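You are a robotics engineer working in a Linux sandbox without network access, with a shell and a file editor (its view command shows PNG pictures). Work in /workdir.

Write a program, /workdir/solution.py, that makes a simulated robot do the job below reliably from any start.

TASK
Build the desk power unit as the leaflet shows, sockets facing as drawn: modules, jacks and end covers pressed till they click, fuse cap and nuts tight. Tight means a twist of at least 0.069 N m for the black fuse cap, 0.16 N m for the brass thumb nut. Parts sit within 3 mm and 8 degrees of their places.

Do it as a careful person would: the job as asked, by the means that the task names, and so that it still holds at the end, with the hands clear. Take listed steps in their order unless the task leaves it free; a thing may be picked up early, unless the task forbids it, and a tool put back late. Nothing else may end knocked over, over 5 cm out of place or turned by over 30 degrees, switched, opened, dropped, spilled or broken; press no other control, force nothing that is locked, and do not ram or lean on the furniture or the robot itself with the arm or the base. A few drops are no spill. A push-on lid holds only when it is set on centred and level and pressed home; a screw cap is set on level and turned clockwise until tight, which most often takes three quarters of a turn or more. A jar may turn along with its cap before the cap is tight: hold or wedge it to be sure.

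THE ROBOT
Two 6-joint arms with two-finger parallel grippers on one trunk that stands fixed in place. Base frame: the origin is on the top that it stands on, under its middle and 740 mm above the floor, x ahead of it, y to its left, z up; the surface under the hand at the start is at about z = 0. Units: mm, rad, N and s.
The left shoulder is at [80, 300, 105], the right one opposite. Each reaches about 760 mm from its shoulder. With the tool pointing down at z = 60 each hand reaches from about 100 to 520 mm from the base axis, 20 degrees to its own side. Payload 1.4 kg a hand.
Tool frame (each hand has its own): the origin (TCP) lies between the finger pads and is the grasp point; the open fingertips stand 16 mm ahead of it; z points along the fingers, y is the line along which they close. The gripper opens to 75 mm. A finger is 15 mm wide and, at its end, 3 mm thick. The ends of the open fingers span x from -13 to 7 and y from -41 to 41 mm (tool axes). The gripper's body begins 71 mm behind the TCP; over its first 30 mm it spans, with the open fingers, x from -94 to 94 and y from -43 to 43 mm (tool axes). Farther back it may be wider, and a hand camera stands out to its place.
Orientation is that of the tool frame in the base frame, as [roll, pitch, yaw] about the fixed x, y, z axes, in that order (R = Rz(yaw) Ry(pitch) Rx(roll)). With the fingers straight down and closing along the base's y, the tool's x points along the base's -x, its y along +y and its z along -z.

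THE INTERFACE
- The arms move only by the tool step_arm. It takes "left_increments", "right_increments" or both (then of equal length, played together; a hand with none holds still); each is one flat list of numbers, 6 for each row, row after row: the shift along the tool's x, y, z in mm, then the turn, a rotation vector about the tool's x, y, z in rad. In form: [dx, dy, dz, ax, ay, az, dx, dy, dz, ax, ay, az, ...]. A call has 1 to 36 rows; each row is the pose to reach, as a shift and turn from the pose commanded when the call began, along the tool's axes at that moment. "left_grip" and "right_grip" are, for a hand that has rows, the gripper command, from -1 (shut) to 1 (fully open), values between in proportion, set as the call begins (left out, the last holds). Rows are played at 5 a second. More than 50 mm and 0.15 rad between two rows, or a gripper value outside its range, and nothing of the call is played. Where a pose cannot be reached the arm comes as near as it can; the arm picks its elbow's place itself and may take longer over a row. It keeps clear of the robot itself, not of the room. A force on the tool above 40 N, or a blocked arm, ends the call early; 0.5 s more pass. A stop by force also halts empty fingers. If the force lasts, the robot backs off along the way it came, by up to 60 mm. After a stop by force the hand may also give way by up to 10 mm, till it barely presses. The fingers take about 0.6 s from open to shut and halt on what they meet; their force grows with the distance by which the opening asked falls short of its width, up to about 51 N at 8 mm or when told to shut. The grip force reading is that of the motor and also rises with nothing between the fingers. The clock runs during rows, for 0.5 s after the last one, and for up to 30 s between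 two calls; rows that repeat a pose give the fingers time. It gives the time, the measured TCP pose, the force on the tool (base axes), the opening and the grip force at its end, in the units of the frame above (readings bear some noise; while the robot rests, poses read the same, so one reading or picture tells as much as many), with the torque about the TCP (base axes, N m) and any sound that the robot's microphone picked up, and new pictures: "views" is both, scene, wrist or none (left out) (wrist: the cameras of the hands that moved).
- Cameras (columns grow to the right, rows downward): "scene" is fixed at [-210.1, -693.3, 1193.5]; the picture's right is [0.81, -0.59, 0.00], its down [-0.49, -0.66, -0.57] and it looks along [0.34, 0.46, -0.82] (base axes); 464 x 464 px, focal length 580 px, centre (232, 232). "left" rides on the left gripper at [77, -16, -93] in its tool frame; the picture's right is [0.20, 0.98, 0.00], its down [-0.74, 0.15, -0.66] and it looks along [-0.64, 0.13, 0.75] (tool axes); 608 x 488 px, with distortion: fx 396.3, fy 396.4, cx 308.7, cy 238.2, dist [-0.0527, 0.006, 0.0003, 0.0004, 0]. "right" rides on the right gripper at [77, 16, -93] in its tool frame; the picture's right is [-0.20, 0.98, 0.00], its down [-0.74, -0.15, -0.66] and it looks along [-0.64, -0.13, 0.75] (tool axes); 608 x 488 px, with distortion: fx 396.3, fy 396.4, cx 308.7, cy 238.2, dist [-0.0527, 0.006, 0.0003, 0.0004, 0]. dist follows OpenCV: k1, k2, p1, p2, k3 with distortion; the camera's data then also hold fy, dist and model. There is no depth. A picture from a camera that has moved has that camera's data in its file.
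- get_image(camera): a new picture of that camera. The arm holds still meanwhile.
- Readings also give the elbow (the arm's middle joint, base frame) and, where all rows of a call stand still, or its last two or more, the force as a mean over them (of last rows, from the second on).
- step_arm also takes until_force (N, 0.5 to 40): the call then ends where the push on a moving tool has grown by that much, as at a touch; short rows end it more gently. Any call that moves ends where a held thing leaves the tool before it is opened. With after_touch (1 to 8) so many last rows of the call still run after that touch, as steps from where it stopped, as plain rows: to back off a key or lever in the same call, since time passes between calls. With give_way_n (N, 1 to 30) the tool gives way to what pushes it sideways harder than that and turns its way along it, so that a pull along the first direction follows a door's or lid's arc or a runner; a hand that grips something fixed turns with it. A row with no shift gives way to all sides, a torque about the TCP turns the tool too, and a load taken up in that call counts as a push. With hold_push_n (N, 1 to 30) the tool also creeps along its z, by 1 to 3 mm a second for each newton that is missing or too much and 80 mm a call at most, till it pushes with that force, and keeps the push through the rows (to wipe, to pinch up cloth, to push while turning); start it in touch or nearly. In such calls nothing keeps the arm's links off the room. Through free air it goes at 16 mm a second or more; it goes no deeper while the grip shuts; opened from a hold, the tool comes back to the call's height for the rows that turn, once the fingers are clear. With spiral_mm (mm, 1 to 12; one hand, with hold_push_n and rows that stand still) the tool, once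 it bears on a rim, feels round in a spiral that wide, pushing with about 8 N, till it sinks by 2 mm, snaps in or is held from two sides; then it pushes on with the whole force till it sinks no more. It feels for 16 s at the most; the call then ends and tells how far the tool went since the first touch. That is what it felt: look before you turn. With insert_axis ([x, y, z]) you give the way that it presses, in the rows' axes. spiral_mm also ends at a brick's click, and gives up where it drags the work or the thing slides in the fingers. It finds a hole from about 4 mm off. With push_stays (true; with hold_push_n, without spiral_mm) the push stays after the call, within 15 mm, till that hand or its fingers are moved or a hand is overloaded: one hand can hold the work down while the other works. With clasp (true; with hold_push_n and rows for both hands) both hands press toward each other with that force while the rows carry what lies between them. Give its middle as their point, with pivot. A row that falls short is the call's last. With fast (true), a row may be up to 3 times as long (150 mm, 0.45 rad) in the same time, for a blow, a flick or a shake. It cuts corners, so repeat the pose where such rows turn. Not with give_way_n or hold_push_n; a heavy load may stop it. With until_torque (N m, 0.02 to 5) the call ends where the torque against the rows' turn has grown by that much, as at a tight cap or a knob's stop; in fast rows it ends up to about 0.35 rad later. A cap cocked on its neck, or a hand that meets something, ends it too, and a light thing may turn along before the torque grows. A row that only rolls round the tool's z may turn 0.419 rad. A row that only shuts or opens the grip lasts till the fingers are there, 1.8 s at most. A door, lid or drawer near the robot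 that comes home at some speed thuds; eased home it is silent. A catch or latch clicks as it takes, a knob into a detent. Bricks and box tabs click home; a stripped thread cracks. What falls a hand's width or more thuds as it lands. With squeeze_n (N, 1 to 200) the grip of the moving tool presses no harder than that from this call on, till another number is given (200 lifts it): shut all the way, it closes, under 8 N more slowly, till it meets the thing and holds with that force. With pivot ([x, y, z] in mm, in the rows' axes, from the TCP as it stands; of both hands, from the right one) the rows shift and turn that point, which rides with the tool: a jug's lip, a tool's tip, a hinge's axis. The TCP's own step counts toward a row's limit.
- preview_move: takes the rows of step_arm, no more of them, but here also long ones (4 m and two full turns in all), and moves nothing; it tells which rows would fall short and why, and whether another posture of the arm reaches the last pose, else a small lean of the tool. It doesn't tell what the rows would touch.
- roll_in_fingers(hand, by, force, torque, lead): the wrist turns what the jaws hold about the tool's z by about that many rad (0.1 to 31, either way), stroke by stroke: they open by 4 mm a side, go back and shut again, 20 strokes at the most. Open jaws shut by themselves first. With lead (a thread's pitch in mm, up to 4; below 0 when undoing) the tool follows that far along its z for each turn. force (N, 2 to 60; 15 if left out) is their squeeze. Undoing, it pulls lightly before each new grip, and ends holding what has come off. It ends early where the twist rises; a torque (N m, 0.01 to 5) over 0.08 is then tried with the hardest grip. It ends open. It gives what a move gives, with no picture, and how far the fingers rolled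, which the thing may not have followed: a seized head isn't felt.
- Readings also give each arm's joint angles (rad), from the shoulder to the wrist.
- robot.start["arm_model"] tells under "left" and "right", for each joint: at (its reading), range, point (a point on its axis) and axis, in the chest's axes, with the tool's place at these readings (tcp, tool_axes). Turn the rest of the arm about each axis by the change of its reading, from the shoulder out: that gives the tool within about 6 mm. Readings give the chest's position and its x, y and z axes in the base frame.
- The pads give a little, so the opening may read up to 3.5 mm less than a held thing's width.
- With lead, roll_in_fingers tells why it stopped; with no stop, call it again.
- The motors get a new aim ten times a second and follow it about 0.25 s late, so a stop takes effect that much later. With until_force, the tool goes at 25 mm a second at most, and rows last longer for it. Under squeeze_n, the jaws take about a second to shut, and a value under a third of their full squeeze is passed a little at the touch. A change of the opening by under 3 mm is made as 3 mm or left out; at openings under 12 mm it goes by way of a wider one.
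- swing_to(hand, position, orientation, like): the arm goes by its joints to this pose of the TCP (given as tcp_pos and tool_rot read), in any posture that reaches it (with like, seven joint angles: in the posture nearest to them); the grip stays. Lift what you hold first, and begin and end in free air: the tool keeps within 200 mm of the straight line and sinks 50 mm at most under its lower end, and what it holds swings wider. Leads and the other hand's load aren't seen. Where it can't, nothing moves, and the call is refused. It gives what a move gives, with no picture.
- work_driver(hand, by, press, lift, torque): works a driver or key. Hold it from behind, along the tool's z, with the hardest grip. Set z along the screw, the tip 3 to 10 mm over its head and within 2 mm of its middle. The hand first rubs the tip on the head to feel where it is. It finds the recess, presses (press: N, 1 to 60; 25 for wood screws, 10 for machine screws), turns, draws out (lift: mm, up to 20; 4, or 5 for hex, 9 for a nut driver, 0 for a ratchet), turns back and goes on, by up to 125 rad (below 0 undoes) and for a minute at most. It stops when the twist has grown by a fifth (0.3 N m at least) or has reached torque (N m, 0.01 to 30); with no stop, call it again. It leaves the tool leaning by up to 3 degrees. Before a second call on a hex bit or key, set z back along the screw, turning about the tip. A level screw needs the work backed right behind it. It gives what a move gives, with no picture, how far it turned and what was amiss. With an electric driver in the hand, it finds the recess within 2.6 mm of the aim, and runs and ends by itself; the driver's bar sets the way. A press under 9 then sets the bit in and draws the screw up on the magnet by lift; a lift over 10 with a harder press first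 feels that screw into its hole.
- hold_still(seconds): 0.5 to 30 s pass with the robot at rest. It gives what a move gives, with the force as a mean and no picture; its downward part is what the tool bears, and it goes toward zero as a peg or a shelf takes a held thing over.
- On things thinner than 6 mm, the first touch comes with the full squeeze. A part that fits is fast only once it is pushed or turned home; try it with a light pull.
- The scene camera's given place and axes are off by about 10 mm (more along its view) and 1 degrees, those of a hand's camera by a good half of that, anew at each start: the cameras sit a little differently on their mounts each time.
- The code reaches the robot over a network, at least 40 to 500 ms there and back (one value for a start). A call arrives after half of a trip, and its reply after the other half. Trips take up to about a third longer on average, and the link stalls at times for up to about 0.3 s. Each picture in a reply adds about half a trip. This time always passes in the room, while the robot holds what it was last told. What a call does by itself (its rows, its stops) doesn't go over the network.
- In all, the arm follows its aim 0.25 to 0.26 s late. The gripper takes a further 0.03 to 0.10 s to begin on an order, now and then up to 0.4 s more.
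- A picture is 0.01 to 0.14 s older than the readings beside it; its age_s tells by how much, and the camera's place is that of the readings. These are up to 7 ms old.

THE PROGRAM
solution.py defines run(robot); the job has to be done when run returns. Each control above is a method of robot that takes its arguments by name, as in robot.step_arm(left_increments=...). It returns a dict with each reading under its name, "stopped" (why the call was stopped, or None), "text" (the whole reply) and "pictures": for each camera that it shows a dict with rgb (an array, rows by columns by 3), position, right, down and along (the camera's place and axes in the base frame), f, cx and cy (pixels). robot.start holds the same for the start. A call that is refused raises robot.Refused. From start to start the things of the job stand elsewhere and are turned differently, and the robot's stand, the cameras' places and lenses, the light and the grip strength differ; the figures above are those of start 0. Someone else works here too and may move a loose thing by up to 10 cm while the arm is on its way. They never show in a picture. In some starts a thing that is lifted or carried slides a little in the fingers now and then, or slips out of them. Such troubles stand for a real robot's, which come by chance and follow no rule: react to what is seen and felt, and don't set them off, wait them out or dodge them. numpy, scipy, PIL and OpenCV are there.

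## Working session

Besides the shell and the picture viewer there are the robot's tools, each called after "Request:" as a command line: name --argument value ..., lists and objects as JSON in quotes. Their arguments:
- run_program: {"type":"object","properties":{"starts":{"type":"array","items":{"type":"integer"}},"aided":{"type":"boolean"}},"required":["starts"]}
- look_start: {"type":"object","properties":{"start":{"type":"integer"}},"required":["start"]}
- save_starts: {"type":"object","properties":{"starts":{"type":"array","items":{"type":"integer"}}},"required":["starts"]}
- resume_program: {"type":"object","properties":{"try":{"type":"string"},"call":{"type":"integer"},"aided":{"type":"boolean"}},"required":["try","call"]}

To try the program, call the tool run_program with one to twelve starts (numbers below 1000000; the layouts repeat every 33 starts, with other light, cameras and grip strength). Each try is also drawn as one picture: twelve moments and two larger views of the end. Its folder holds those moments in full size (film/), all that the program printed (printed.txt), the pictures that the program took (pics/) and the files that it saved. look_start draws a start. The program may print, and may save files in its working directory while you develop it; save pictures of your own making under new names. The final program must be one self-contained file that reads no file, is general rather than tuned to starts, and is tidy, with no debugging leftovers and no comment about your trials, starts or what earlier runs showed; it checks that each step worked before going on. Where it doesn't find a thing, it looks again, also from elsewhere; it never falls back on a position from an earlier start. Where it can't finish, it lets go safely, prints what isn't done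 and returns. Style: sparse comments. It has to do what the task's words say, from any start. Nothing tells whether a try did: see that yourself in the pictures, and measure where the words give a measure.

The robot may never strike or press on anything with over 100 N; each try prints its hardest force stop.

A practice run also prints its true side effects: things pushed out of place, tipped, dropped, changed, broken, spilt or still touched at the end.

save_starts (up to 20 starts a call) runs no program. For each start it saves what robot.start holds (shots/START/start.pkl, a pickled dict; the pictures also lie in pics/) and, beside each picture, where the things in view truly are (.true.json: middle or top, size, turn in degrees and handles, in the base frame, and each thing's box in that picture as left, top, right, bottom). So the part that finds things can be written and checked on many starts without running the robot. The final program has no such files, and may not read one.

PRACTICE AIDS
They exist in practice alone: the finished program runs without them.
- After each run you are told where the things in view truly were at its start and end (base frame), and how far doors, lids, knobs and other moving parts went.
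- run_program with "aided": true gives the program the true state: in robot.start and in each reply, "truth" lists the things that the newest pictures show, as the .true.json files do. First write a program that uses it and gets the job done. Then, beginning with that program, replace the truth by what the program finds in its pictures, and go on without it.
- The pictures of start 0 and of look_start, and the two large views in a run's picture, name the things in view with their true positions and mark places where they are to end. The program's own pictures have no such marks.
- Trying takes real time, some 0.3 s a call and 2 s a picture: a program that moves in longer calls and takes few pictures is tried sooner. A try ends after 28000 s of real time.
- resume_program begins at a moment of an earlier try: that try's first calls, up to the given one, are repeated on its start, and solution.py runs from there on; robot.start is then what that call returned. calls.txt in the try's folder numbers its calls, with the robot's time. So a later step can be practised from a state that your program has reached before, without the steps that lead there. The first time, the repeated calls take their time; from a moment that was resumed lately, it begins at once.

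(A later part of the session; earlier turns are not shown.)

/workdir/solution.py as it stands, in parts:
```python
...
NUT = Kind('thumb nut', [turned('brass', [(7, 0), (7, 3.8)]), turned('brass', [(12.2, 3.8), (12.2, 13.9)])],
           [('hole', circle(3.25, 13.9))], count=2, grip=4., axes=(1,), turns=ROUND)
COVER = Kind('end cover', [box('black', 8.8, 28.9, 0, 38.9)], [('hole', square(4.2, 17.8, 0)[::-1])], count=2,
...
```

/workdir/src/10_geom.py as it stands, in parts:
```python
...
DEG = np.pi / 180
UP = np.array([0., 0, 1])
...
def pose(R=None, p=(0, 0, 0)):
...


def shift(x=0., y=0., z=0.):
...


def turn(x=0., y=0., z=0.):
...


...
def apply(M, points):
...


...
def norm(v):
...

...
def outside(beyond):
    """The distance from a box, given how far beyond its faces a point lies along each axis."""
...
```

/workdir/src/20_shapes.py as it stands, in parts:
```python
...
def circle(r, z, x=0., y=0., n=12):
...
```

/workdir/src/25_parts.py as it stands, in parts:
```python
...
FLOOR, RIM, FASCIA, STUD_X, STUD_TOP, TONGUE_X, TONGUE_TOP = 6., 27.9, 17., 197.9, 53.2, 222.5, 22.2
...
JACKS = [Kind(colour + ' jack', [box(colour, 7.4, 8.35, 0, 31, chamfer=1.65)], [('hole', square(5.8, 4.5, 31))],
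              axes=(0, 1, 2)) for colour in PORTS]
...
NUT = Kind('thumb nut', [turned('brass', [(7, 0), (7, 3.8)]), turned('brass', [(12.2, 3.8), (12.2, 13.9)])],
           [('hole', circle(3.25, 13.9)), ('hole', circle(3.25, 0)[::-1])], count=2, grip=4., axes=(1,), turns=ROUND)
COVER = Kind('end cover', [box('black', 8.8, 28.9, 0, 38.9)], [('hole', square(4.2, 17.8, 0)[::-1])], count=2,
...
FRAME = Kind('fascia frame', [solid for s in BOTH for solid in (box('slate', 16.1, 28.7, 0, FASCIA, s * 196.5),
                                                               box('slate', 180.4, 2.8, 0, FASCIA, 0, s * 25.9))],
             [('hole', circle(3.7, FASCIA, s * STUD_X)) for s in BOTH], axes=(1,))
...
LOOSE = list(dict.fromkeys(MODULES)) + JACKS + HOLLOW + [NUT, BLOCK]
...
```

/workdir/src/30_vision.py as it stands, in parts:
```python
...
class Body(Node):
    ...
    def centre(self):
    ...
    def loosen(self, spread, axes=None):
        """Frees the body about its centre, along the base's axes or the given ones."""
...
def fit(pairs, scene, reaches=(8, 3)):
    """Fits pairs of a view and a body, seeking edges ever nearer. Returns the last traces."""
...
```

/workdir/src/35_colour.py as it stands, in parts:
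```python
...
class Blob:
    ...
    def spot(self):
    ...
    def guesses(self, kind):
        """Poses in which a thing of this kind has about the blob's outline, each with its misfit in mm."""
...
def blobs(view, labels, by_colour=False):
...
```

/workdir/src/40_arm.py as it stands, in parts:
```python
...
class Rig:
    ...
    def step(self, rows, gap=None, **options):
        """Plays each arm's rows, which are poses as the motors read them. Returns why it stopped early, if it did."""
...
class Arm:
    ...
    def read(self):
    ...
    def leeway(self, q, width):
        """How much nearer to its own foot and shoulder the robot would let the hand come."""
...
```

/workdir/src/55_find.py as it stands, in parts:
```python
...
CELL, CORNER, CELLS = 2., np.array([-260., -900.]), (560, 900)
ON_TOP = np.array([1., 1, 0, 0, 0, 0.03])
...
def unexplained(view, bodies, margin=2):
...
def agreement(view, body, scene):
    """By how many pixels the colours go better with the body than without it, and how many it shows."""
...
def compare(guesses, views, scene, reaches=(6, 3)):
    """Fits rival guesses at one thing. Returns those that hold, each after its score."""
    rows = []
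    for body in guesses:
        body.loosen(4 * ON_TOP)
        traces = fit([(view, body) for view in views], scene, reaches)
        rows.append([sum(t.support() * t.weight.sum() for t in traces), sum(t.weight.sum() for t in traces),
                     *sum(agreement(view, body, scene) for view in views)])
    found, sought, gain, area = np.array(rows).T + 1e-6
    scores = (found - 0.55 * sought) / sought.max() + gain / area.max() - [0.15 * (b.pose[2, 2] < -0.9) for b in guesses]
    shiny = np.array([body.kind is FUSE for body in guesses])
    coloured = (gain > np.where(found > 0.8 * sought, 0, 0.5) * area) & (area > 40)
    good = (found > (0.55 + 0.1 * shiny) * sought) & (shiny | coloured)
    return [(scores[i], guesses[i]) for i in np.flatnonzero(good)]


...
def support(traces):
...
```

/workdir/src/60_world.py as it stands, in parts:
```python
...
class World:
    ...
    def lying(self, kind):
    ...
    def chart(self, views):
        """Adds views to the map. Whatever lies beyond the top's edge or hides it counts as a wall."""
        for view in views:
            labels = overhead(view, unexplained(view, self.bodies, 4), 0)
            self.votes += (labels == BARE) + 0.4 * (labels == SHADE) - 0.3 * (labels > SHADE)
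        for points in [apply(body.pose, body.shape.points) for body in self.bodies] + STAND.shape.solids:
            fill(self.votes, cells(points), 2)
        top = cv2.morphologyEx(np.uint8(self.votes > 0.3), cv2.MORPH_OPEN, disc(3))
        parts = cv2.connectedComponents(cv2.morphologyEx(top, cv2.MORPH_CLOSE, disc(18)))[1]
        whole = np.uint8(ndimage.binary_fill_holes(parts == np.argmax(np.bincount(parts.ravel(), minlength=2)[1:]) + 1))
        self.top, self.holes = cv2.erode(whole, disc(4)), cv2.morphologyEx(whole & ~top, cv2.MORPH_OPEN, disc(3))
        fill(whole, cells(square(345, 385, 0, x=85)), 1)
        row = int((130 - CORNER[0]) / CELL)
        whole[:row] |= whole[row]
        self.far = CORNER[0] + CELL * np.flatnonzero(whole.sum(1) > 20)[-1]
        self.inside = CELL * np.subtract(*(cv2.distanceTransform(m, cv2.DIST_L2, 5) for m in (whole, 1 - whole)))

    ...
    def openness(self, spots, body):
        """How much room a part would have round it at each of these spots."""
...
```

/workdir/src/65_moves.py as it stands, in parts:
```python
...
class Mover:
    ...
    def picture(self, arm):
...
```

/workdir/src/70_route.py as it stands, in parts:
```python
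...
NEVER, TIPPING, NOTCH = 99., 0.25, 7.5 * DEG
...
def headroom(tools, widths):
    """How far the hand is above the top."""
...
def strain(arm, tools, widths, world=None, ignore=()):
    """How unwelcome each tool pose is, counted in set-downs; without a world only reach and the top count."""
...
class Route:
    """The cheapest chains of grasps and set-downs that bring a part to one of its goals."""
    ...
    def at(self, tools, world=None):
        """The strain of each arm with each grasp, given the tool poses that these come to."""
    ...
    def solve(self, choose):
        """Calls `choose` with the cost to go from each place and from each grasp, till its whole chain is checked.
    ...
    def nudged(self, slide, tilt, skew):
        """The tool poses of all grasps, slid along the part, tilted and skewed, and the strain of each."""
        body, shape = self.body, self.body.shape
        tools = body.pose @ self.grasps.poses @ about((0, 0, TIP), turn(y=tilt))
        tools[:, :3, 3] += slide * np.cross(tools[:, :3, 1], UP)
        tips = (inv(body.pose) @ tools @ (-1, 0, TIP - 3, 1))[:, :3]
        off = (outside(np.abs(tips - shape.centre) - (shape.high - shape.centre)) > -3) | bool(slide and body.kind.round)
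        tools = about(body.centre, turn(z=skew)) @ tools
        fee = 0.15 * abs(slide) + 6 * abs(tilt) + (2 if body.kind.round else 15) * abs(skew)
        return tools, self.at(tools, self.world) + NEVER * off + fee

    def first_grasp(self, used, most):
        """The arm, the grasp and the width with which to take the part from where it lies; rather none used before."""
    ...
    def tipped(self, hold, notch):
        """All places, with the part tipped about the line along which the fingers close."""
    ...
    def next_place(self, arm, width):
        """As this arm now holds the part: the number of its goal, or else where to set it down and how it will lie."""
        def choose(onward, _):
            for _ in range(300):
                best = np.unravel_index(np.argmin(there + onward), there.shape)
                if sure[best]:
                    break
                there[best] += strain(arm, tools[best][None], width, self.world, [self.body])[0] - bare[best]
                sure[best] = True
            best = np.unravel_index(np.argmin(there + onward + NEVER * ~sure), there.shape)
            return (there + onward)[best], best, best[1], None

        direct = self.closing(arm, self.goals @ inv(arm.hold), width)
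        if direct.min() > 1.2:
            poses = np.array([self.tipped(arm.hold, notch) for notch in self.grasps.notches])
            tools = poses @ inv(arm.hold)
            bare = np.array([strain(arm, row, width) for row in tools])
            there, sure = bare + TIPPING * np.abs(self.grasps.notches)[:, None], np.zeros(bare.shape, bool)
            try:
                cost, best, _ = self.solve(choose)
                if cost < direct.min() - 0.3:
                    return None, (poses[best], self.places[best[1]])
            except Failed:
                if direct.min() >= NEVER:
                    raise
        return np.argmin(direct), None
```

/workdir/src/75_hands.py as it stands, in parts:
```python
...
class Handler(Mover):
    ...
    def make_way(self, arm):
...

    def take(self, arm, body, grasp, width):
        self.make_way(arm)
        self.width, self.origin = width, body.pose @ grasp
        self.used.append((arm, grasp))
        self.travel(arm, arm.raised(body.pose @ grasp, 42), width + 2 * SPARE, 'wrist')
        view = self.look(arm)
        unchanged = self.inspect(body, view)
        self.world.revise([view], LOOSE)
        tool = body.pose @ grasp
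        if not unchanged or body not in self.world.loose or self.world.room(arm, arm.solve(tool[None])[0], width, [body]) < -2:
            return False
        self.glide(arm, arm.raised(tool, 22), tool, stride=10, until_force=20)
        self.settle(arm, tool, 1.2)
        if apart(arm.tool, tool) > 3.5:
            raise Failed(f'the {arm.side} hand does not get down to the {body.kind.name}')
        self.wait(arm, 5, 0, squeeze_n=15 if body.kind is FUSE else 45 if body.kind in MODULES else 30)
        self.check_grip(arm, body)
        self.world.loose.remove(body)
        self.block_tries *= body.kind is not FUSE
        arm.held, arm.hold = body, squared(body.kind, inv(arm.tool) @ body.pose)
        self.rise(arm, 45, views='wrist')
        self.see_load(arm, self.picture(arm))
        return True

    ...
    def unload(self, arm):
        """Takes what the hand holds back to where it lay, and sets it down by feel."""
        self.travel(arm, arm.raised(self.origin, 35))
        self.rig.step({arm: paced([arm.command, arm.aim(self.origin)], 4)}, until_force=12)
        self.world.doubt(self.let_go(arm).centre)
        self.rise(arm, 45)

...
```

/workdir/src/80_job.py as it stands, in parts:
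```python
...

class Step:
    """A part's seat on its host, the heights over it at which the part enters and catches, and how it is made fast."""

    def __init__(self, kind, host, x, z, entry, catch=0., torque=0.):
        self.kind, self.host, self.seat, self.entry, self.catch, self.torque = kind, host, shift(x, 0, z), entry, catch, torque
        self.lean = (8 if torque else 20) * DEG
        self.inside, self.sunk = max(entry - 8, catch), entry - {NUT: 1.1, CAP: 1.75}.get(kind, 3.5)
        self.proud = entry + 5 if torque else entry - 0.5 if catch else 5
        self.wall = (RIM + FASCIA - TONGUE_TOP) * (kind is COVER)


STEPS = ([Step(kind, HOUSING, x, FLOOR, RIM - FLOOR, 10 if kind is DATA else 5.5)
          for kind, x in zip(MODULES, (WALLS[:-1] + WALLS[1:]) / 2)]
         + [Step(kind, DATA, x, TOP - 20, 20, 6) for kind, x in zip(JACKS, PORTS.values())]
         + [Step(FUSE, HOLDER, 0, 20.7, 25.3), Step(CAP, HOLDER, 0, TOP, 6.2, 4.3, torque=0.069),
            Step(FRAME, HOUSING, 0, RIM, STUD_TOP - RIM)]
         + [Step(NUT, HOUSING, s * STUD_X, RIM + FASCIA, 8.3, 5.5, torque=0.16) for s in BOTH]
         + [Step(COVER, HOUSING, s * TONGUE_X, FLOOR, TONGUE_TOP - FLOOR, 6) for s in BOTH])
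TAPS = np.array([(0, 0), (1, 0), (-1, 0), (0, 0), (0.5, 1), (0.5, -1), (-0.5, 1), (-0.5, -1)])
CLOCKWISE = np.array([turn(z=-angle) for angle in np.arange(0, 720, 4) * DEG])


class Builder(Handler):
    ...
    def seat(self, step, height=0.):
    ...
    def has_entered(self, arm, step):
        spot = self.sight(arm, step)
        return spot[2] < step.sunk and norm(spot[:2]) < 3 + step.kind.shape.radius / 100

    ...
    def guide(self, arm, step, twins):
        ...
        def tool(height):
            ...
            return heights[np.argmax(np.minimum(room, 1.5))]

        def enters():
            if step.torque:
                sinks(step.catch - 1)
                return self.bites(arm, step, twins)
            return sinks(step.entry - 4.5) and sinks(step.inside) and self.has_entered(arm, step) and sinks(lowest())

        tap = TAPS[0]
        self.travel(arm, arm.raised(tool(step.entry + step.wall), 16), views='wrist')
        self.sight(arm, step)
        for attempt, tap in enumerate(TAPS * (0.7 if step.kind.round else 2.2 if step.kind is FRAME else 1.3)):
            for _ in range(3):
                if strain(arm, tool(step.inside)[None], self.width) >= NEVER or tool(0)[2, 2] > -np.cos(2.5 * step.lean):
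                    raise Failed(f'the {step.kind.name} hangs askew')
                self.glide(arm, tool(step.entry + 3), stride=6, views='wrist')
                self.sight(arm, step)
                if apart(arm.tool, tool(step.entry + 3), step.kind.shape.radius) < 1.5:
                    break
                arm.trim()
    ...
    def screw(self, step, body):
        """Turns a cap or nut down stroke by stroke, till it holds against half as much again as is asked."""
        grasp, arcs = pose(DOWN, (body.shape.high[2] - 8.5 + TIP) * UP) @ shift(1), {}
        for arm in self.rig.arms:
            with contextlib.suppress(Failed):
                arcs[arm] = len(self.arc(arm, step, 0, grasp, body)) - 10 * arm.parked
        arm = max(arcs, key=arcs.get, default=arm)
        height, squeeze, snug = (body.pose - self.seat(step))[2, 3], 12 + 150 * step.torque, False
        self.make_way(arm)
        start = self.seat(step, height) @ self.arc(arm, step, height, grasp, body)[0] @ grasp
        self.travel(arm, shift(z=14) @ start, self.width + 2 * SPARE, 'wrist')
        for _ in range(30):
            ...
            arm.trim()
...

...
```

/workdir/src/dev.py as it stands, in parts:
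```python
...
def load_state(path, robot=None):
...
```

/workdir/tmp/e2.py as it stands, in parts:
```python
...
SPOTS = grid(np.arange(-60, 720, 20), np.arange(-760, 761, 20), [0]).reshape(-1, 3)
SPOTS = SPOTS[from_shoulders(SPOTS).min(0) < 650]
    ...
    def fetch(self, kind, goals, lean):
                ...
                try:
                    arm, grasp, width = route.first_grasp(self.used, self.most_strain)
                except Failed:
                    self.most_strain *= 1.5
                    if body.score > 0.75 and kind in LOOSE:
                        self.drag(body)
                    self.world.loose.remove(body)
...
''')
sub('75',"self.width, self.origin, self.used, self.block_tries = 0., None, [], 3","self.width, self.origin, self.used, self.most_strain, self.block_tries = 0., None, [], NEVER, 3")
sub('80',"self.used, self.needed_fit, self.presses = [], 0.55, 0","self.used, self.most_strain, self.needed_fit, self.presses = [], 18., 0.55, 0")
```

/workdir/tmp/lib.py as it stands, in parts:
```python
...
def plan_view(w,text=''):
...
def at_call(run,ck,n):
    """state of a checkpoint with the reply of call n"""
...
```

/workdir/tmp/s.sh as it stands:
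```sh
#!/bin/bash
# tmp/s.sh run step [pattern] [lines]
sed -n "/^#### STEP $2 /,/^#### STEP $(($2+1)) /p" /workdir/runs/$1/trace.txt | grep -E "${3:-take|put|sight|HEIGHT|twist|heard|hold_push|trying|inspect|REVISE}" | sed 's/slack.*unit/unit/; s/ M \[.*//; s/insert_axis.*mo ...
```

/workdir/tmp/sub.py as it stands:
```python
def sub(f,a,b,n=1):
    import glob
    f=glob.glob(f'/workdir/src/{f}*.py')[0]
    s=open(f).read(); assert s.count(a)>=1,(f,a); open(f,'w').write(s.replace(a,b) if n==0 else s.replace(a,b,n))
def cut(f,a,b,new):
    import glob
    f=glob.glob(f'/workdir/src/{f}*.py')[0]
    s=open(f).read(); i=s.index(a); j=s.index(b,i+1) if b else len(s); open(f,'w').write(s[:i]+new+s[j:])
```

View /workdir/tmp/m.png

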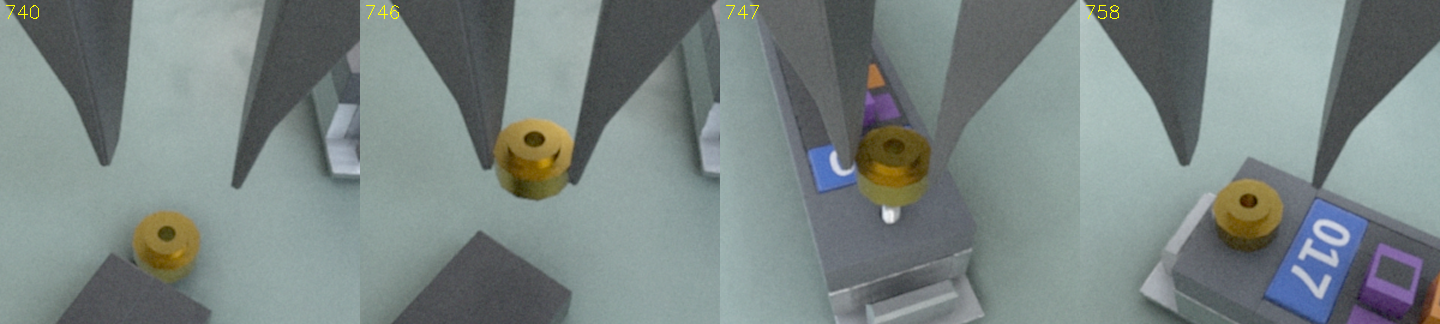

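```bash
cd /workdir/tmp && python3 - <<'E'
from sub import *
sub('25',"[('hole', circle(3.25, 13.9))], count=2","[('hole', circle(3.25, 13.9)), ('hole', circle(3.25, 0)[::-1])], count=2")
E
cat > b4.py <<'E'
from lib import *
import re
for d in sorted(glob.glob('/workdir/runs/'+sys.argv[1])):
    run=d.split('/')[-1]; T=open(d+'/trace.txt').read()
    cks=sorted(int(f.split('_')[-1][:-4]) for f in glob.glob(d+'/ck_*'))
    for m in re.finditer(r'take thumb nut at \[([^\]]*)\] up \S+ (\w+).*?\n +(\d+) inspect thumb nut',T,re.S):
        P=np.array(m[1].split(),float); n=int(m[3])
        if P[2]>20: continue
        b=at_call(run,max(c for c in cks if c<n),n); arm=[a for a in b.rig.arms if a.side==m[2]][0]; v=b.picture(arm)
        scene=[x for x in b.world.bodies if x.kind is not NUT]
        bl=min(blobs(v,unexplained(v,scene),True),key=lambda x:norm(x.spot-P)-20*x.alone)
        out=[]
        for sel in (lambda z:z>.9,lambda z:z<-.9):
            g=min([(mf,x) for mf,x in bl.guesses(NUT) if sel(x.pose[2,2])],key=lambda p:p[0]); x=g[1]
            x.loosen(4*ON_TOP); tr=fit([(v,x)],scene,(12,6,3)); ga,ar=agreement(v,x,scene); so=sum(t.weight.sum() for t in tr)
            out.append((g[0],support(tr),so,ga,ar))
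        o=np.array(out); sc=(o[:,1]-.55)*o[:,2]/o[:,2].max()+o[:,3]/o[:,4].max()
        print(run[-3:],n,'alone %.2f'%bl.alone,' | '.join('mf %.1f s %.2f so %.0f g %d/%d'%x for x in out),'diff %.2f'%(sc[0]-sc[1]))
E
python3 b4.py '032_start28[6-9]'; python3 b4.py '032_start29[0-6]' | awk '{print $NF}' | xargs
```

```text
286 471 alone 1.00 mf 0.2 s 0.86 so 53 g 2995/3427 | mf 0.4 s 0.58 so 73 g 2924/3273 diff 0.22
286 481 alone 1.00 mf 0.2 s 0.94 so 50 g 2403/2694 | mf 0.4 s 0.68 so 65 g 2376/2570 diff 0.18
286 553 alone 1.00 mf 0.5 s 0.93 so 56 g 2645/3323 | mf 0.7 s 0.54 so 74 g 2523/3173 diff 0.34
287 466 alone 1.00 mf 0.3 s 0.91 so 53 g 2828/3265 | mf 0.5 s 0.65 so 72 g 2750/3113 diff 0.20
287 537 alone 1.00 mf 0.5 s 0.90 so 57 g 2457/3638 | mf 0.7 s 0.58 so 76 g 2365/3454 diff 0.26
288 527 alone 1.00 mf 0.7 s 0.91 so 51 g 2300/2865 | mf 0.8 s 0.62 so 67 g 2238/2725 diff 0.22
288 632 alone 1.00 mf 0.5 s 0.89 so 55 g 3289/3705 | mf 0.7 s 0.52 so 73 g 3138/3518 diff 0.33
289 591 alone 1.00 mf 0.3 s 0.89 so 56 g 2847/3301 | mf 0.3 s 0.63 so 74 g 2823/3141 diff 0.18
289 600 alone 1.00 mf 0.2 s 0.94 so 51 g 2506/2817 | mf 0.3 s 0.69 so 69 g 2456/2702 diff 0.16
289 634 alone 1.00 mf 0.2 s 0.91 so 53 g 2765/3127 | mf 0.4 s 0.63 so 69 g 2687/2979 diff 0.21
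289 646 alone 1.00 mf 0.2 s 0.94 so 52 g 2514/2774 | mf 0.4 s 0.68 so 68 g 2454/2663 diff 0.19
289 731 alone 1.00 mf 0.3 s 0.73 so 53 g 2163/2839 | mf 0.5 s 0.78 so 69 g 2138/2697 diff -0.08
289 740 alone 0.73 mf 1.8 s 0.72 so 37 g 1628/2211 | mf 1.7 s 0.77 so 54 g 1604/2148 diff -0.09
0.42 0.23 0.22 0.23 0.27 0.29 0.23 0.27 0.26 0.27 0.42 0.26 0.15 0.26 0.21 0.28
```

```bash
cd /workdir/tmp && python3 - <<'E'
from sub import *
sub('55',"""    scores = (found - 0.55 * sought) / sought.max() + gain / area.max() - [0.15 * (b.pose[2, 2] < -0.9) for b in guesses]
""","""    close = norm(views[0].eye - guesses[0].centre) < 220
    upended = [(b.pose[2, 2] < -0.9) * (-0.04 if close and b.kind is NUT else 0.15) for b in guesses]
    scores = (found - 0.55 * sought) / sought.max() + gain / area.max() - upended
""")
E
cat > b5.py <<'E'
import re,glob,sys,numpy as np
rows=[]
for d in sorted(glob.glob('/workdir/runs/0[23]*/trace.txt')):
    if d.split('/')[-2]<'025': continue
    T=open(d).read()
    for part in T.split('#### STEP ')[1:]:
        if sys.argv[1] not in part[:20]: continue
        L=part.split('\n')
        for i,l in enumerate(L):
            if 'twist' in l:
                nxt=[x for x in L[i+1:i+6] if ' sight' in x]
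                if not nxt: continue
                pre=[x for x in L[:i] if ' sight' in x][-1]; f=lambda s,k=0:np.array(re.findall(r'\[([^\]]*)\]',s)[k].split(),float)
                h=[x for x in L[i+1:i+9] if 'HEIGHT' in x or 'again' in x]
                h=h[0].split()[4] if h else '-'
                rows.append((d.split('/')[-2][-3:],l.split()[0],f(pre)[2],f(nxt[0])[2],np.hypot(*f(nxt[0])[:2]).round(1),f(l,1)[2],h,l.split()[7]))
for r in sorted(rows,key=lambda r:-r[3])[:26]: print(*r)
print(len(rows)); a=np.array([r[2:6] for r in rows]); print(np.percentile(a,(5,25,50,75,90,95),axis=0).T.round(1))
E
python3 b5.py nut
```

```text
238 566 8.5 8.5 10.1 8.4 - -204
251 760 6.7 8.2 7.6 4.5 - -206
251 752 5.4 7.3 6.4 2.4 - -207
238 489 8.3 6.5 0.4 2.7 6.9 -209
207 514 6.1 6.2 0.4 3.7 5.6 -78
238 577 6.1 6.2 0.5 5.9 7.3 -199
293 621 6.5 6.2 0.3 3.8 5.4 -61
289 613 6.1 6.1 2.3 5.1 nut -207
202 609 7.4 6.0 0.7 4.0 - -212
289 660 11.5 5.9 9.1 6.3 - -49
202 520 6.9 5.7 0.4 4.9 - -209
283 646 5.7 5.6 0.4 4.7 5.3 -202
207 664 6.0 5.5 0.9 1.7 5.6 -206
228 577 6.0 5.5 1.3 -0.8 4.8 -208
241 525 5.8 5.5 0.2 3.1 6.2 -208
287 479 5.8 5.5 0.4 5.3 5.7 -208
210 455 5.8 5.4 0.5 4.2 6.5 -208
288 539 6.2 5.4 0.5 2.9 6.4 -206
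210 526 6.2 5.3 0.5 3.7 5.3 -208
239 635 5.9 5.3 0.6 -0.3 5.5 -212
291 539 5.4 5.3 0.3 1.1 5.9 -208
265 585 5.4 5.2 0.2 -1.4 5.6 -212
270 578 5.9 5.2 0.3 4.4 5.8 -203
228 471 5.0 5.1 0.1 0.6 6.1 -207
239 552 6.2 5.1 0.3 -0.4 6.0 -206
247 505 6.6 5.1 0.3 7.0 5.8 -208
56
[[ 4.9  5.4  5.8  6.2  7.   8. ]
 [ 4.   4.6  5.   5.5  6.2  6.7]
 [ 0.2  0.4  0.6  1.   1.8  6.7]
 [-0.8  0.4  3.4  4.5  5.6  6.5]]
```

```bash
cd /workdir/tmp && sed -i 's/key=lambda r:-r\[3\])\[:26\]/key=lambda r:-r[4])[:9]/' b5.py && python3 b5.py nut | head -9; python3 b5.py cap; cd ..; tmp/s.sh 032_start296 12 . 12 150;  tmp/s.sh 032_start296 16 . 8 150; tmp/s.sh 032_start287 7 . 12 200
```

```text
238 566 8.5 8.5 10.1 8.4 - -204
289 660 11.5 5.9 9.1 6.3 - -49
251 760 6.7 8.2 7.6 4.5 - -206
251 752 5.4 7.3 6.4 2.4 - -207
289 613 6.1 6.1 2.3 5.1 nut -207
291 642 6.1 5.0 1.9 6.3 5.0 -209
285 484 4.1 3.6 1.8 -0.4 6.4 -209
228 577 6.0 5.5 1.3 -0.8 4.8 -208
251 866 5.7 5.0 1.3 -0.1 4.8 -208
239 492 5.7 5.4 5.0 9.3 - -205
289 527 6.5 5.5 5.0 11.3 - -205
270 514 3.9 3.2 0.9 -1.0 2.3 -206
285 403 6.5 4.6 0.9 1.1 - -12
277 509 2.4 2.3 0.8 -1.4 2.6 -15
202 462 4.6 2.9 0.6 2.5 - -205
228 412 6.1 2.9 0.6 1.2 1.9 -208
265 447 7.1 3.2 0.6 5.2 2.4 -207
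286 412 2.6 2.4 0.6 2.9 3.0 -20
29
[[ 2.6  3.9  4.6  6.3  6.5  6.7]
 [ 2.1  2.5  2.7  3.   4.3  5.1]
 [ 0.1  0.2  0.4  0.6  0.9  3.4]
 [-2.5  0.9  2.5  4.3  6.8  8.3]]
#### STEP 12 purple jack
 DRAG purple jack [ 215. -407. 7.]
 350 travel l [262. 300. 118.] miss [ 1.7 -0.1 -2.1]
 351 travel r [ 217. -400. 56.] miss [-1. 1.4 1.4]
 352 glide [ 274.5 -379.7 25.5] miss [ 0.5 -1.9 1.1] [-0.2 0.1 0.1] F [-1.6, -0.3, -0.1]
 353 glide [ 273.5 -380.5 70.1] miss [-1.1 -0.8 -0.4] [ 0. -0. 0.] F [1.0, 0.4, -1.1]
trying again: no hand can bring the purple jack to its place
 355 glide [ 273.1 -381.7 105. ] miss [-0.1 -0.7 -0.6] [ 0. -0.1 0. ] F [-0.8, 1.1, -1.6]
 356 travel r [ 299. -373. 202.] miss [-1.4 0.9 0.2]
 356 REVISE +purple jack[ 215. -410. 8.]
 take purple jack at [ 215. -410. 8.] up 0.0 right tilt 37 w 31 cost 11.0 via [[308.0, -393.0], [140.0, -60.0]]
 357 travel r [ 221. -401. 65.] miss [ 0.2 -0.1 1.6]
#### STEP 16 thumb nut
 DRAG thumb nut [ 168. -481. 7.]
trying again: no hand can bring the thumb nut to its place
 482 glide [283.7 49.4 100.9] miss [-0.2 1.2 0.2] [-0. 0. 0.] F [-0.2, 0.8, -1.1]
 take thumb nut at [ 392. -445. 7.] up 1.0 right tilt 15 w 25 cost 1.2 via [[140.0, -60.0]]
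 483 travel l [262. 300. 118.] miss [ 1.7 -0.4 -1.6]
 484 travel r [ 391. -441. 64.] miss [-1.3 0.8 0. ]
 484 look r unit 0.00 [283.3 47.5 -89.8]
#### STEP 7 data module
 take data module at [ 507. -275. 20.] up 1.0 right tilt 0 w 45 cost 0.1 via []
 178 travel l [261. 300. 120.] miss [ 1. 0.1 -0.1]
 179 travel r [ 506. -276. 79.] miss [-0.6 -0.7 -1. ]
 179 look r unit 0.00 [283.1 148.6 -90.2]
 179 inspect data module True [-0. 0. 0. 0. 0. -0.] data module 1.0
 180 glide [ 507.1 -275. 38.7] miss [0.1 0.3 0.3] [ 0.1 0.2 -0. ] F [1.0, 0.7, 1.7]
 181 wait (5, 0) {'squeeze_n': 45} moved [-0.3 -0.3 -0.9] gap 44.3 41.4 F [0.6, -0.3, -0.3]
 182 glide [ 507.2 -275.2 80.8] miss [ 0.3 0.1 -2. ] [-0. 0.1 0. ] F [-3.4, -0.3, -2.7]
 182 load gap -0.4 sup 0.94 moved [-0.1 -0.58 -0.42 0.32 -0.32 0.1 ]
 183 travel r [282. 36. 81.] miss [-0.3 0.5 -0.6]
 183 load gap -0.4 sup 0.92 moved [ 0.07 0.01 -0.03 -0.01 0.08 0.01]
```

```bash
cd /workdir && tmp/s.sh 032_start296 17 'take|DRAG|again|REV|put|inspect|travel' 12 150; tmp/s.sh 032_start287 7 . 40 170 | sed -n 14,32p; cat > tmp/b6.py <<'E'
from lib import *
b=load_state('/workdir/runs/032_start296/ck_349.pkl'); w=b.world
cv2.imwrite('/workdir/tmp/m.png',plan_view(w)); print(w.far,[len(a.bumps) for a in b.rig.arms])
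for kind,st in (JACKS[3],12),(NUT,16):
    body=min(w.lying(kind),key=lambda x:x.centre[0]); step=STEPS[st]
    r=Route(w,b.rig.arms,body,b.seat(step,step.inside)@kind.twins,step.lean); arm=b.rig.arms[1]
    tools=body.pose@r.grasps.poses; c=r.at(tools)[1]; good=c<NEVER
    room=w.room(arm,arm.solve(tools[good])[0],r.grasps.widths[good],[body],True)
    print(kind.name,body.centre,good.sum(),np.sort(room)[::-1][:8].round(1), r.final.min(1), (arm.leeway(arm.solve(tools[good])[0],r.grasps.widths[good])).max())
E
cd tmp; python3 b6.py
```

```text
 601 travel r [ 275. -205. 153.] miss [-0.3 -0.2 -0.1]
 602 travel l [392. 375. 206.] miss [ 1. -0.4 -0.4]
 603 travel r [ 300. -296. 165.] miss [-0.1 0.4 0.7]
 603 REVISE +thumb nut[ 169. -482. 7.]
 DRAG thumb nut [ 169. -482. 7.]
trying again: no hand can bring the thumb nut to its place
 604 travel l [374. 366. 187.] miss [-0.1 0.2 -0.4]
 605 travel r [ 327. -366. 185.] miss [0.1 0.1 0.8]
 605 REVISE +thumb nut[ 167. -481. 7.]
 take thumb nut at [ 167. -481. 7.] up 1.0 right tilt 15 w 25 cost 1.2 via [[300.0, -320.0]]
 606 travel l [260. 299. 120.] miss [-0.3 -0.7 0.1]
 607 travel r [ 171. -481. 64.] miss [ 1.1 -1.8 0.9]
 183 sight [-0.3 -1.4 38.2] tilt [-0.5 -0.2]
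 184 glide [282.3 36.3 66.9] miss [ 0.2 -0.4 -1.4] [-0.1 0.1 -0.2] F [2.8, 4.2, 0.1]
 184 load gap -0.4 sup 0.92 moved [ 0.18 0.05 -0.13 -0.02 0.19 0.02]
 184 look r unit 0.93 [282.7 149.9 -90. ]
 184 sight [ 1.8 -0.1 23.3] tilt [-0.3 0.2]
 185 glide [282.8 37.6 68.4] miss [0.6 0.4 0.2] [-0. 0.1 -0.1] F [-1.4, -3.0, -1.8]
 185 load gap -0.4 sup 0.87 moved [-0.06 -0.02 0.02 0.03 -0.07 -0.02]
 185 look r unit 0.96 [282.6 149.9 -90. ]
 185 sight [-0.5 0.9 25.1] tilt [-0. -0.1]
 186 glide [282.1 37.4 66.1] miss [-0. 0.2 -0.6] [-0.2 0. -0.1] F [1.2, 2.5, 0.0]
 187 glide [282.4 37.2 60.7] miss [0.3 0. 0. ] [-0.2 0. -0.1] F [1.5, 2.8, 0.0]
 188 glide [282.5 37.3 57.3] miss [0.4 0.1 0.1] [-0.2 0. -0.1] F [0.8, 1.5, 1.9]
 189 wait () {'views': 'wrist'} moved [0. 0. 0.] gap 44.3 41.0 F [0.8, 1.4, 0.2]
 189 load gap -0.4 sup 0.92 moved [-0.01 -0.02 0.01 0.04 -0. -0.01]
 189 look r unit 0.93 [282.5 150.3 -90. ]
 189 sight [ 0.6 0.3 14.3] tilt [-0.4 0. ]
 190 glide [281.9 37.8 55.6] miss [-0.2 0.2 2.3] [-0.2 -0.1 -0.1] F [2.6, 2.5, 4.6]
 192 glide [281.9 37.8 80.7] miss [0.1 0.2 0.4] [ 0.1 -0.1 0.1] F [-1.8, -2.3, -0.8]
 192 HEIGHT data module 12.7 sup 0.95 unit 0.94 [282.5 150.2 -90. ]
748.0 [0, 0]
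purple jack [ 215.44 -406.93    7.4 ] 29 [ -1.4  -5.6  -7.   -9.8 -10.5 -10.8 -11.3 -11.3] [0.76 0.51] 82.53485280370677
thumb nut [ 169.02 -480.41    6.95] 87 [-23.1 -24.5 -26.4 -26.9 -27.8 -28.  -28.7 -28.7] [ 0.04 99.  ] 93.22345978301504
```

View /workdir/tmp/m.png

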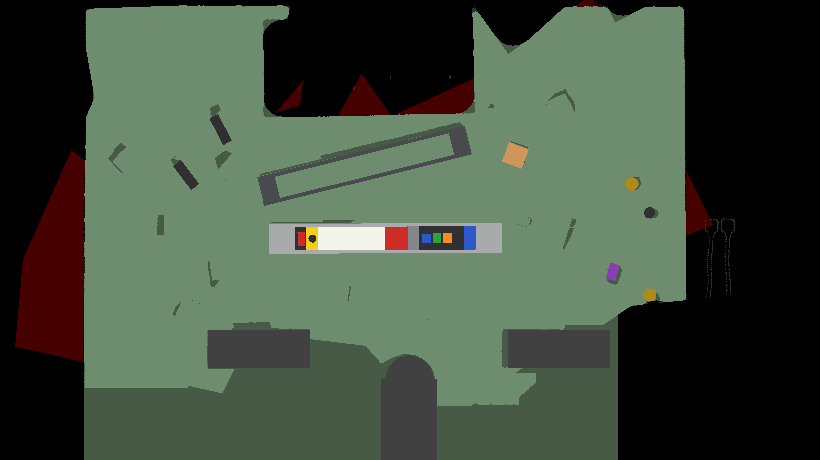

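```bash
cd /workdir/tmp && cat > e3.py <<'E'
from sub import *
sub('60',"""        row = int((130 - CORNER[0]) / CELL)
        whole[:row] |= whole[row]
""","""        row = int((240 - CORNER[0]) / CELL)
        whole[row::-1] = np.maximum.accumulate(whole[row::-1])
""")
sub('80',"norm(spot[:2]) < 3 + step.kind.shape.radius / 100","norm(spot[:2]) < step.play")
sub('80',"""        self.wall = (RIM""","""        self.play = {NUT: 1.8, FRAME: 5}.get(kind, 3)
        self.taps = TAPS * (0.7 if kind.round else 2.2 if kind is FRAME else 1.3)
        self.wall = (RIM""")
sub('80',"enumerate(TAPS * (0.7 if step.kind.round else 2.2 if step.kind is FRAME else 1.3))","enumerate(step.taps)")
sub('80',"        tap = TAPS[0]\n","        tap = step.taps[0]\n")
T="TAPS = np.array([(0, 0), (1, 0), (-1, 0), (0, 0), (0.5, 1), (0.5, -1), (-0.5, 1), (-0.5, -1)])\n"
C="CLOCKWISE = np.array([turn(z=-angle) for angle in np.arange(0, 720, 4) * DEG])\n"
sub('80',T+C,"")
sub('80',"class Step:",T+C+"\n\nclass Step:")
sub('70',"""            poses = np.array([self.tipped(arm.hold, notch) for notch in self.grasps.notches])
""","""            notches = np.arange(-5, 6)
            poses = np.array([self.tipped(arm.hold, notch) for notch in notches])
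""")
sub('70',"bare + TIPPING * np.abs(self.grasps.notches)[:, None]","bare + TIPPING * np.abs(notches)[:, None] ** 3")
sub('75',"self.most_strain, self.block_tries = 0., None, [], NEVER, 3","self.rebuffs, self.block_tries = 0., None, [], 0, 3")
sub('80',"self.most_strain, self.needed_fit, self.presses = [], 18., 0.55, 0","self.rebuffs, self.needed_fit, self.presses = [], 0, 0.55, 0")
sub('75',"route.first_grasp(self.used, self.most_strain)","route.first_grasp(self.used, 18 + 2 * self.rebuffs ** 2)")
sub('75',"""                    self.most_strain *= 1.5
                    if body.score > 0.75 and kind in LOOSE:
""","""                    self.rebuffs += 1
                    if self.rebuffs > 1 and body.score > 0.75 and kind in LOOSE:
""")
sub('75',"""    def take(self, arm, body, grasp, width):
        self.make_way(arm)
        self.width, self.origin = width, body.pose @ grasp
""",'''    def way_back(self, arm, body, tool, width):
        """Where the hand can set a part down again: where it lay or, if that is on the unit, on a free spot."""
        low = apply(body.pose, body.shape.points)[:, 2].min()
        if low < FLOOR - 0.3:
            return tool
        low = min(low, headroom(tool[None], width)[0] - 3)
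        tools = np.array([shift(*(spot - body.centre)[:2], -low) @ tool for spot in SPOTS])
        return tools[np.argmin(strain(arm, tools, width, self.world) - 0.1 * self.world.openness(SPOTS, body).clip(max=50))]

    def take(self, arm, body, grasp, width):
        self.make_way(arm)
        self.width, self.origin = width, self.way_back(arm, body, body.pose @ grasp, width)
''')
sub('75',"""Takes what the hand holds back to where it lay, and sets it down by feel.""","""Takes back what the hand holds, and sets it down by feel.""")
sub('80',"height, squeeze, snug = (body.pose - self.seat(step))[2, 3], 12","height, squeeze, snug = max((body.pose - self.seat(step))[2, 3], 0), 12")
E
python3 e3.py; grep -n "FLOOR" ../src/25*.py | head -2; cat > b7.py <<'E'
from lib import *
done={}
for d in sorted(glob.glob('/workdir/runs/0[23]*'))[::-1]:
    lay=int(d.split('start')[1])%33; cks=sorted(int(f.split('_')[-1][:-4]) for f in glob.glob(d+'/ck_*'))
    if lay in done or not cks: continue
    try: w=load_state(f'{d}/ck_{cks[0]}.pkl').world
    except Exception as e: continue
    old=w.inside>0; w.chart([]); new=(w.inside>0)&~old
    done[lay]=(int(new.sum()),int((new&(w.votes<-.3)).sum()))
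print(sorted(done.items()))
b=load_state(sorted(glob.glob('/workdir/runs/032_start289/ck_7*'))[0]); w=b.world; step=STEPS[17]
for rest in NUT.rests:
  for at in (358,422),(200,-100),(500,-300):
    body=Body(NUT,shift(*at)@rest); w.loose.append(body)
    r=Route(w,b.rig.arms,body,b.seat(step,step.inside)@NUT.twins[::2],step.lean)
    try: r.first_grasp([],99)
    except Failed as e: print(rest[2,2].round(1),e)
    w.loose.remove(body)
E
python3 b7.py
```

```text
36:FLOOR, RIM, FASCIA, STUD_X, STUD_TOP, TONGUE_X, TONGUE_TOP = 6., 27.9, 17., 197.9, 53.2, 222.5, 22.2
64:HOUSING = Kind('housing', [box('metal', 232, 28.85, 2.8, FLOOR)] + [box('metal', 1.5, 21.15, FLOOR, RIM, x) for x in WALLS[1:-1]]
[(0, (145, 99)), (1, (10, 4)), (2, (4560, 15)), (3, (7282, 0)), (4, (0, 0)), (5, (10, 0)), (6, (219, 0)), (7, (6305, 0)), (8, (145, 41)), (9, (0, 0)), (10, (93, 0)), (11, (1187, 36)), (12, (232, 19)), (13, (324, 128)), (14, (0, 0)), (15, (135, 7)), (16, (0, 0)), (17, (350, 103)), (18, (0, 0)), (19, (134, 39)), (20, (7464, 10)), (21, (7652, 5)), (22, (351, 127)), (23, (396, 0)), (24, (5295, 0)), (25, (1771, 0)), (26, (340, 0)), (27, (129, 0)), (28, (123, 0)), (29, (9, 0)), (30, (607, 11)), (31, (119, 0)), (32, (14018, 0))]
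 take thumb nut at [358. 422.   7.] up 1.0 left tilt 0 w 25 cost 0.6 via []
 take thumb nut at [ 200. -100.    7.] up 1.0 right tilt 0 w 25 cost 0.0 via []
 take thumb nut at [ 500. -300.    7.] up 1.0 right tilt 0 w 25 cost 0.0 via []
 take thumb nut at [358. 422.  12.] up 0.0 left tilt -25 w 25 cost 6.0 via [[137.0, -54.0], [340.0, -240.0]]
 take thumb nut at [ 200. -100.   12.] up 0.0 right tilt -8 w 25 cost 4.8 via [[340.0, -247.0], [340.0, -240.0]]
 take thumb nut at [ 500. -300.   12.] up 0.0 right tilt -8 w 25 cost 4.8 via [[340.0, -247.0], [340.0, -240.0]]
-1.0 no hand can bring the thumb nut to its place
-1.0 no hand can bring the thumb nut to its place
-1.0 no hand can bring the thumb nut to its place
```

```bash
cd /workdir/tmp && cat > e4.py <<'E'
from sub import *
sub('70',"slide * np.cross(tools[:, :3, 1], UP)","slide * (UP / 4 if body.kind.round else np.cross(tools[:, :3, 1], UP))")
sub('70',"off = (outside(np.abs(tips - shape.centre) - (shape.high - shape.centre)) > -3) | bool(slide and body.kind.round)","off = outside(np.abs(tips - shape.centre) - (shape.high - shape.centre)) > -3")
sub('70',"slid along the part, tilted","slid along the part (up, if it is round), tilted")
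E
python3 e4.py; cat > b7.py <<'E'
from lib import *
b=load_state(sorted(glob.glob('/workdir/runs/032_start289/ck_7*'))[0]); w=b.world; allb=list(w.built)
for st in (17,14,13):
 step=STEPS[st]; K=step.kind; w.built=allb[:st+1]
 for rest in K.rests:
  for at in (358,422),(200,-100):
    body=Body(K,shift(*at)@rest); w.loose.append(body)
    r=Route(w,b.rig.arms,body,b.seat(step,step.inside)@K.twins[::2],step.lean)
    if at[0]==358:
        t=body.pose@r.grasps.poses; ok=(np.abs(t[:,2,1])<.17)&(t[:,2,2]<-.3); h=headroom(t[ok],r.grasps.widths[ok])
        print(K.name,rest[2,2].round(1),sorted(set(zip((np.arcsin(t[ok,2,0])/DEG).round().astype(int).tolist(),h.round().astype(int).tolist()))))
    try: r.first_grasp([],99)
    except Failed as e: print(rest[2,2].round(1),e)
    w.loose.remove(body)
E
python3 b7.py
```

```text
thumb nut 1.0 [(-68, -42), (-60, -27), (-53, -11), (-45, 3), (-38, 3), (-30, 4), (-23, 4), (-15, 5), (-8, 6), (0, 7), (7, 6), (15, 4), (22, 3), (30, 2), (37, -1), (45, -15), (52, -29), (60, -42), (68, -54)]
 take thumb nut at [358. 422.   7.] up 1.0 left tilt 0 w 25 cost 0.6 via []
 take thumb nut at [ 200. -100.    7.] up 1.0 right tilt 0 w 25 cost 0.0 via []
thumb nut 0.0 [(-68, -41), (-67, -41), (-60, -25), (-53, -8), (-52, -8), (-45, 6), (-38, 8), (-37, 8), (-30, 10), (-23, 13), (-22, 13), (-15, 14), (-8, 15), (-7, 15), (0, 16), (7, 14), (8, 14), (15, 13), (22, 11), (30, 8), (37, 4), (45, -12), (52, -26), (60, -40), (67, -53), (68, -53)]
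 take thumb nut at [358. 422.  12.] up 0.0 left tilt -25 w 25 cost 6.0 via [[137.0, -54.0], [340.0, -240.0]]
 take thumb nut at [ 200. -100.   12.] up 0.0 right tilt -8 w 25 cost 4.8 via [[340.0, -247.0], [340.0, -240.0]]
thumb nut -1.0 [(-68, -46), (-60, -31), (-53, -15), (-45, -1), (-38, -1), (-30, 0), (-23, 0), (-22, 0), (-15, 1), (-8, 2), (0, 3), (7, 2), (15, 0), (22, -1), (30, -2), (37, -5), (45, -19), (52, -33), (60, -46), (67, -58)]
-1.0 no hand can bring the thumb nut to its place
-1.0 no hand can bring the thumb nut to its place
fuse cap 1.0 [(-68, -42), (-60, -26), (-53, -8), (-45, 6), (-38, 7), (-30, 7), (-23, 8), (-15, 8), (-8, 9), (0, 10), (7, 8), (15, 7), (22, 6), (30, 5), (37, 3), (45, -12), (52, -26), (60, -41), (68, -54)]
 take fuse cap at [358. 422.  10.] up 1.0 left tilt 0 w 21 cost 0.4 via []
 take fuse cap at [ 200. -100.   10.] up 1.0 left tilt 0 w 21 cost 0.2 via []
fuse cap 0.0 [(-68, -42), (-67, -42), (-60, -25), (-53, -7), (-52, -7), (-45, 8), (-38, 9), (-37, 9), (-30, 10), (-23, 10), (-22, 10), (-15, 11), (-8, 12), (-7, 12), (0, 12), (7, 11), (8, 11), (15, 10), (22, 9), (30, 8), (37, 5), (45, -10), (52, -25), (60, -40), (67, -53), (68, -53)]
 take fuse cap at [358. 422.  10.] up 0.0 left tilt -45 w 21 cost 5.5 via [[232.0, 565.0], [200.0, 500.0]]
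 take fuse cap at [ 200. -100.   10.] up 0.0 right tilt 35 w 21 cost 4.3 via [[200.0, 60.0]]
fuse cap -1.0 [(-68, -41), (-60, -24), (-53, -7), (-45, 8), (-38, 8), (-30, 9), (-23, 9), (-22, 9), (-15, 9), (-8, 10), (0, 11), (7, 10), (15, 8), (22, 7), (30, 7), (37, 4), (45, -10), (52, -25), (60, -39), (67, -53)]
 take fuse cap at [358. 422.  10.] up -1.0 left tilt -15 w 21 cost 8.6 via [[120.0, 540.0], [232.0, 565.0], [200.0, 500.0]]
 take fuse cap at [ 200. -100.   10.] up -1.0 right tilt 35 w 21 cost 8.1 via [[395.0, -8.0], [200.0, 500.0]]
fuse 1.0 [(-68, -37), (-60, -21), (-53, -5), (-45, 9), (-38, 10), (-30, 11), (-23, 13), (-15, 17), (-8, 19), (0, 20), (7, 18), (15, 16), (22, 11), (30, 9), (37, 6), (45, -9), (52, -23), (60, -36), (68, -49)]
 take fuse at [358. 422.  16.] up 1.0 left tilt -8 w 6 cost 0.2 via []
 take fuse at [ 200. -100.   16.] up 1.0 left tilt -8 w 6 cost 0.3 via []
fuse 0.0 [(-68, -49), (-67, -49), (-60, -34), (-53, -17), (-52, -17), (-45, -3), (-38, -3), (-37, -3), (-30, -2), (-23, -1), (-22, -1), (-15, -1), (-8, 0), (-7, 0), (0, 1), (7, 0), (8, 0), (15, -2), (22, -3), (30, -4), (37, -7), (45, -21), (52, -36), (60, -49), (67, -61), (68, -61)]
0.0 no hand can bring the fuse to its place
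0.0 no hand can bring the fuse to its place
fuse -1.0 [(-68, -37), (-60, -21), (-53, -5), (-45, 9), (-38, 10), (-30, 11), (-23, 13), (-22, 13), (-15, 17), (-8, 19), (0, 20), (7, 18), (15, 16), (22, 11), (30, 9), (37, 6), (45, -9), (52, -23), (60, -36), (67, -49)]
-1.0 no hand can bring the fuse to its place
-1.0 no hand can bring the fuse to its place
```

```bash
cd /workdir && sed -n 8,26p src/40_arm.py; sed -n 48,53p src/25_parts.py; sed -n 74,88p src/25_parts.py
```

```text
OPEN, TIP, SPARE, FOOT = 75., 15., 6., (40, 101, 53)


def hand_spheres():
    """Spheres that cover the right hand: centre, radius and the side to which they move as the fingers open."""
    rows = []
    for s, z in itertools.product(BOTH, (TIP, 10, 4, -4, -13, -24, -36, -49, -62)):
        back, thick = np.interp(z, (-49, TIP), (-94, -11)), np.interp(z, (-46, -13, 16), (21, 6.5, 3))
        rows += [(x, s * y, z, 0.03 * (TIP - z), s)
                 for x in np.linspace(back, 7, int((22 - back) / 11)) for y in (0, thick + SPARE)]
    rows += [(x, y, -84, 18, 0) for x in range(-80, 1, 20) for y in (-24, 0, 24)]
    rows += [(-88, y, -56, 8, 0) for y in range(-45, 46, 15)] + [(-44, 0, z, 43, 0) for z in (-125, -165)]
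    camera = [(25, 8, -115, 15), (55, 12, -115, 13), (73, 16, -107, 18), (89, 19, -113, 14), (88, 20, -81, 8), (71, 22, -61, 5)]
    return np.array(rows + [(*row, 0) for row in camera])


SPHERES = hand_spheres()


                     for mark in (('hole', square(7.8, 8.7, TOP, x)), (colour, square(7.5, 4.5, TOP, x, 15.5)))])
NUMBER = module('number module', 'blue', 10.8)
JACKS = [Kind(colour + ' jack', [box(colour, 7.4, 8.35, 0, 31, chamfer=1.65)], [('hole', square(5.8, 4.5, 31))],
              axes=(0, 1, 2)) for colour in PORTS]
FUSE = Kind('fuse', [turned('metal', [(3.1, 0), (3.1, 5.5)]), turned('white', [(2.95, 5.5), (2.95, 26.2)]),
                     turned('metal', [(3.1, 26.2), (3.1, 31.7)])], axes=(1,), turns=ROUND)

def finger(s):
    rings = []
    for z, outer in (-62, 22), (-46, 19.8), (-13, 6.5), (13.6, 2.05):
        front, back, inner = np.array([6.5, -4.3, -1.05]) + np.array([1.1, -67.8, 3.9]) * (16 - z) / 78
        rings.append(square((front - back) / 2, (outer - inner) / 2, z, (front + back) / 2, s * (outer + inner) / 2))
    rings[3][[0, 3], 2] -= 1.65
    return Kind('finger', [('finger', rings[:3]), ('finger', rings[2:]), box('finger', 30, 6, -62, -44, -22, s * 16)])


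FINGERS = {s: finger(s) for s in BOTH}
PALM = Shape([box('finger', 52, 70, -100, -60, x=-42)])
HAND = Shape([box('finger', 100, 62, -200, 16)])
LINKS = [Shape([turned('finger', [(38, -105), (44, 45)])]), Shape([box('finger', 37, 48, -36, UPPER_ARM + 40)]),
         Shape([box('finger', 60, 45, -40, FOREARM + 35, x=-20)]), Shape([box('finger', 70, 45, -WRIST - 35, 35)])]
```

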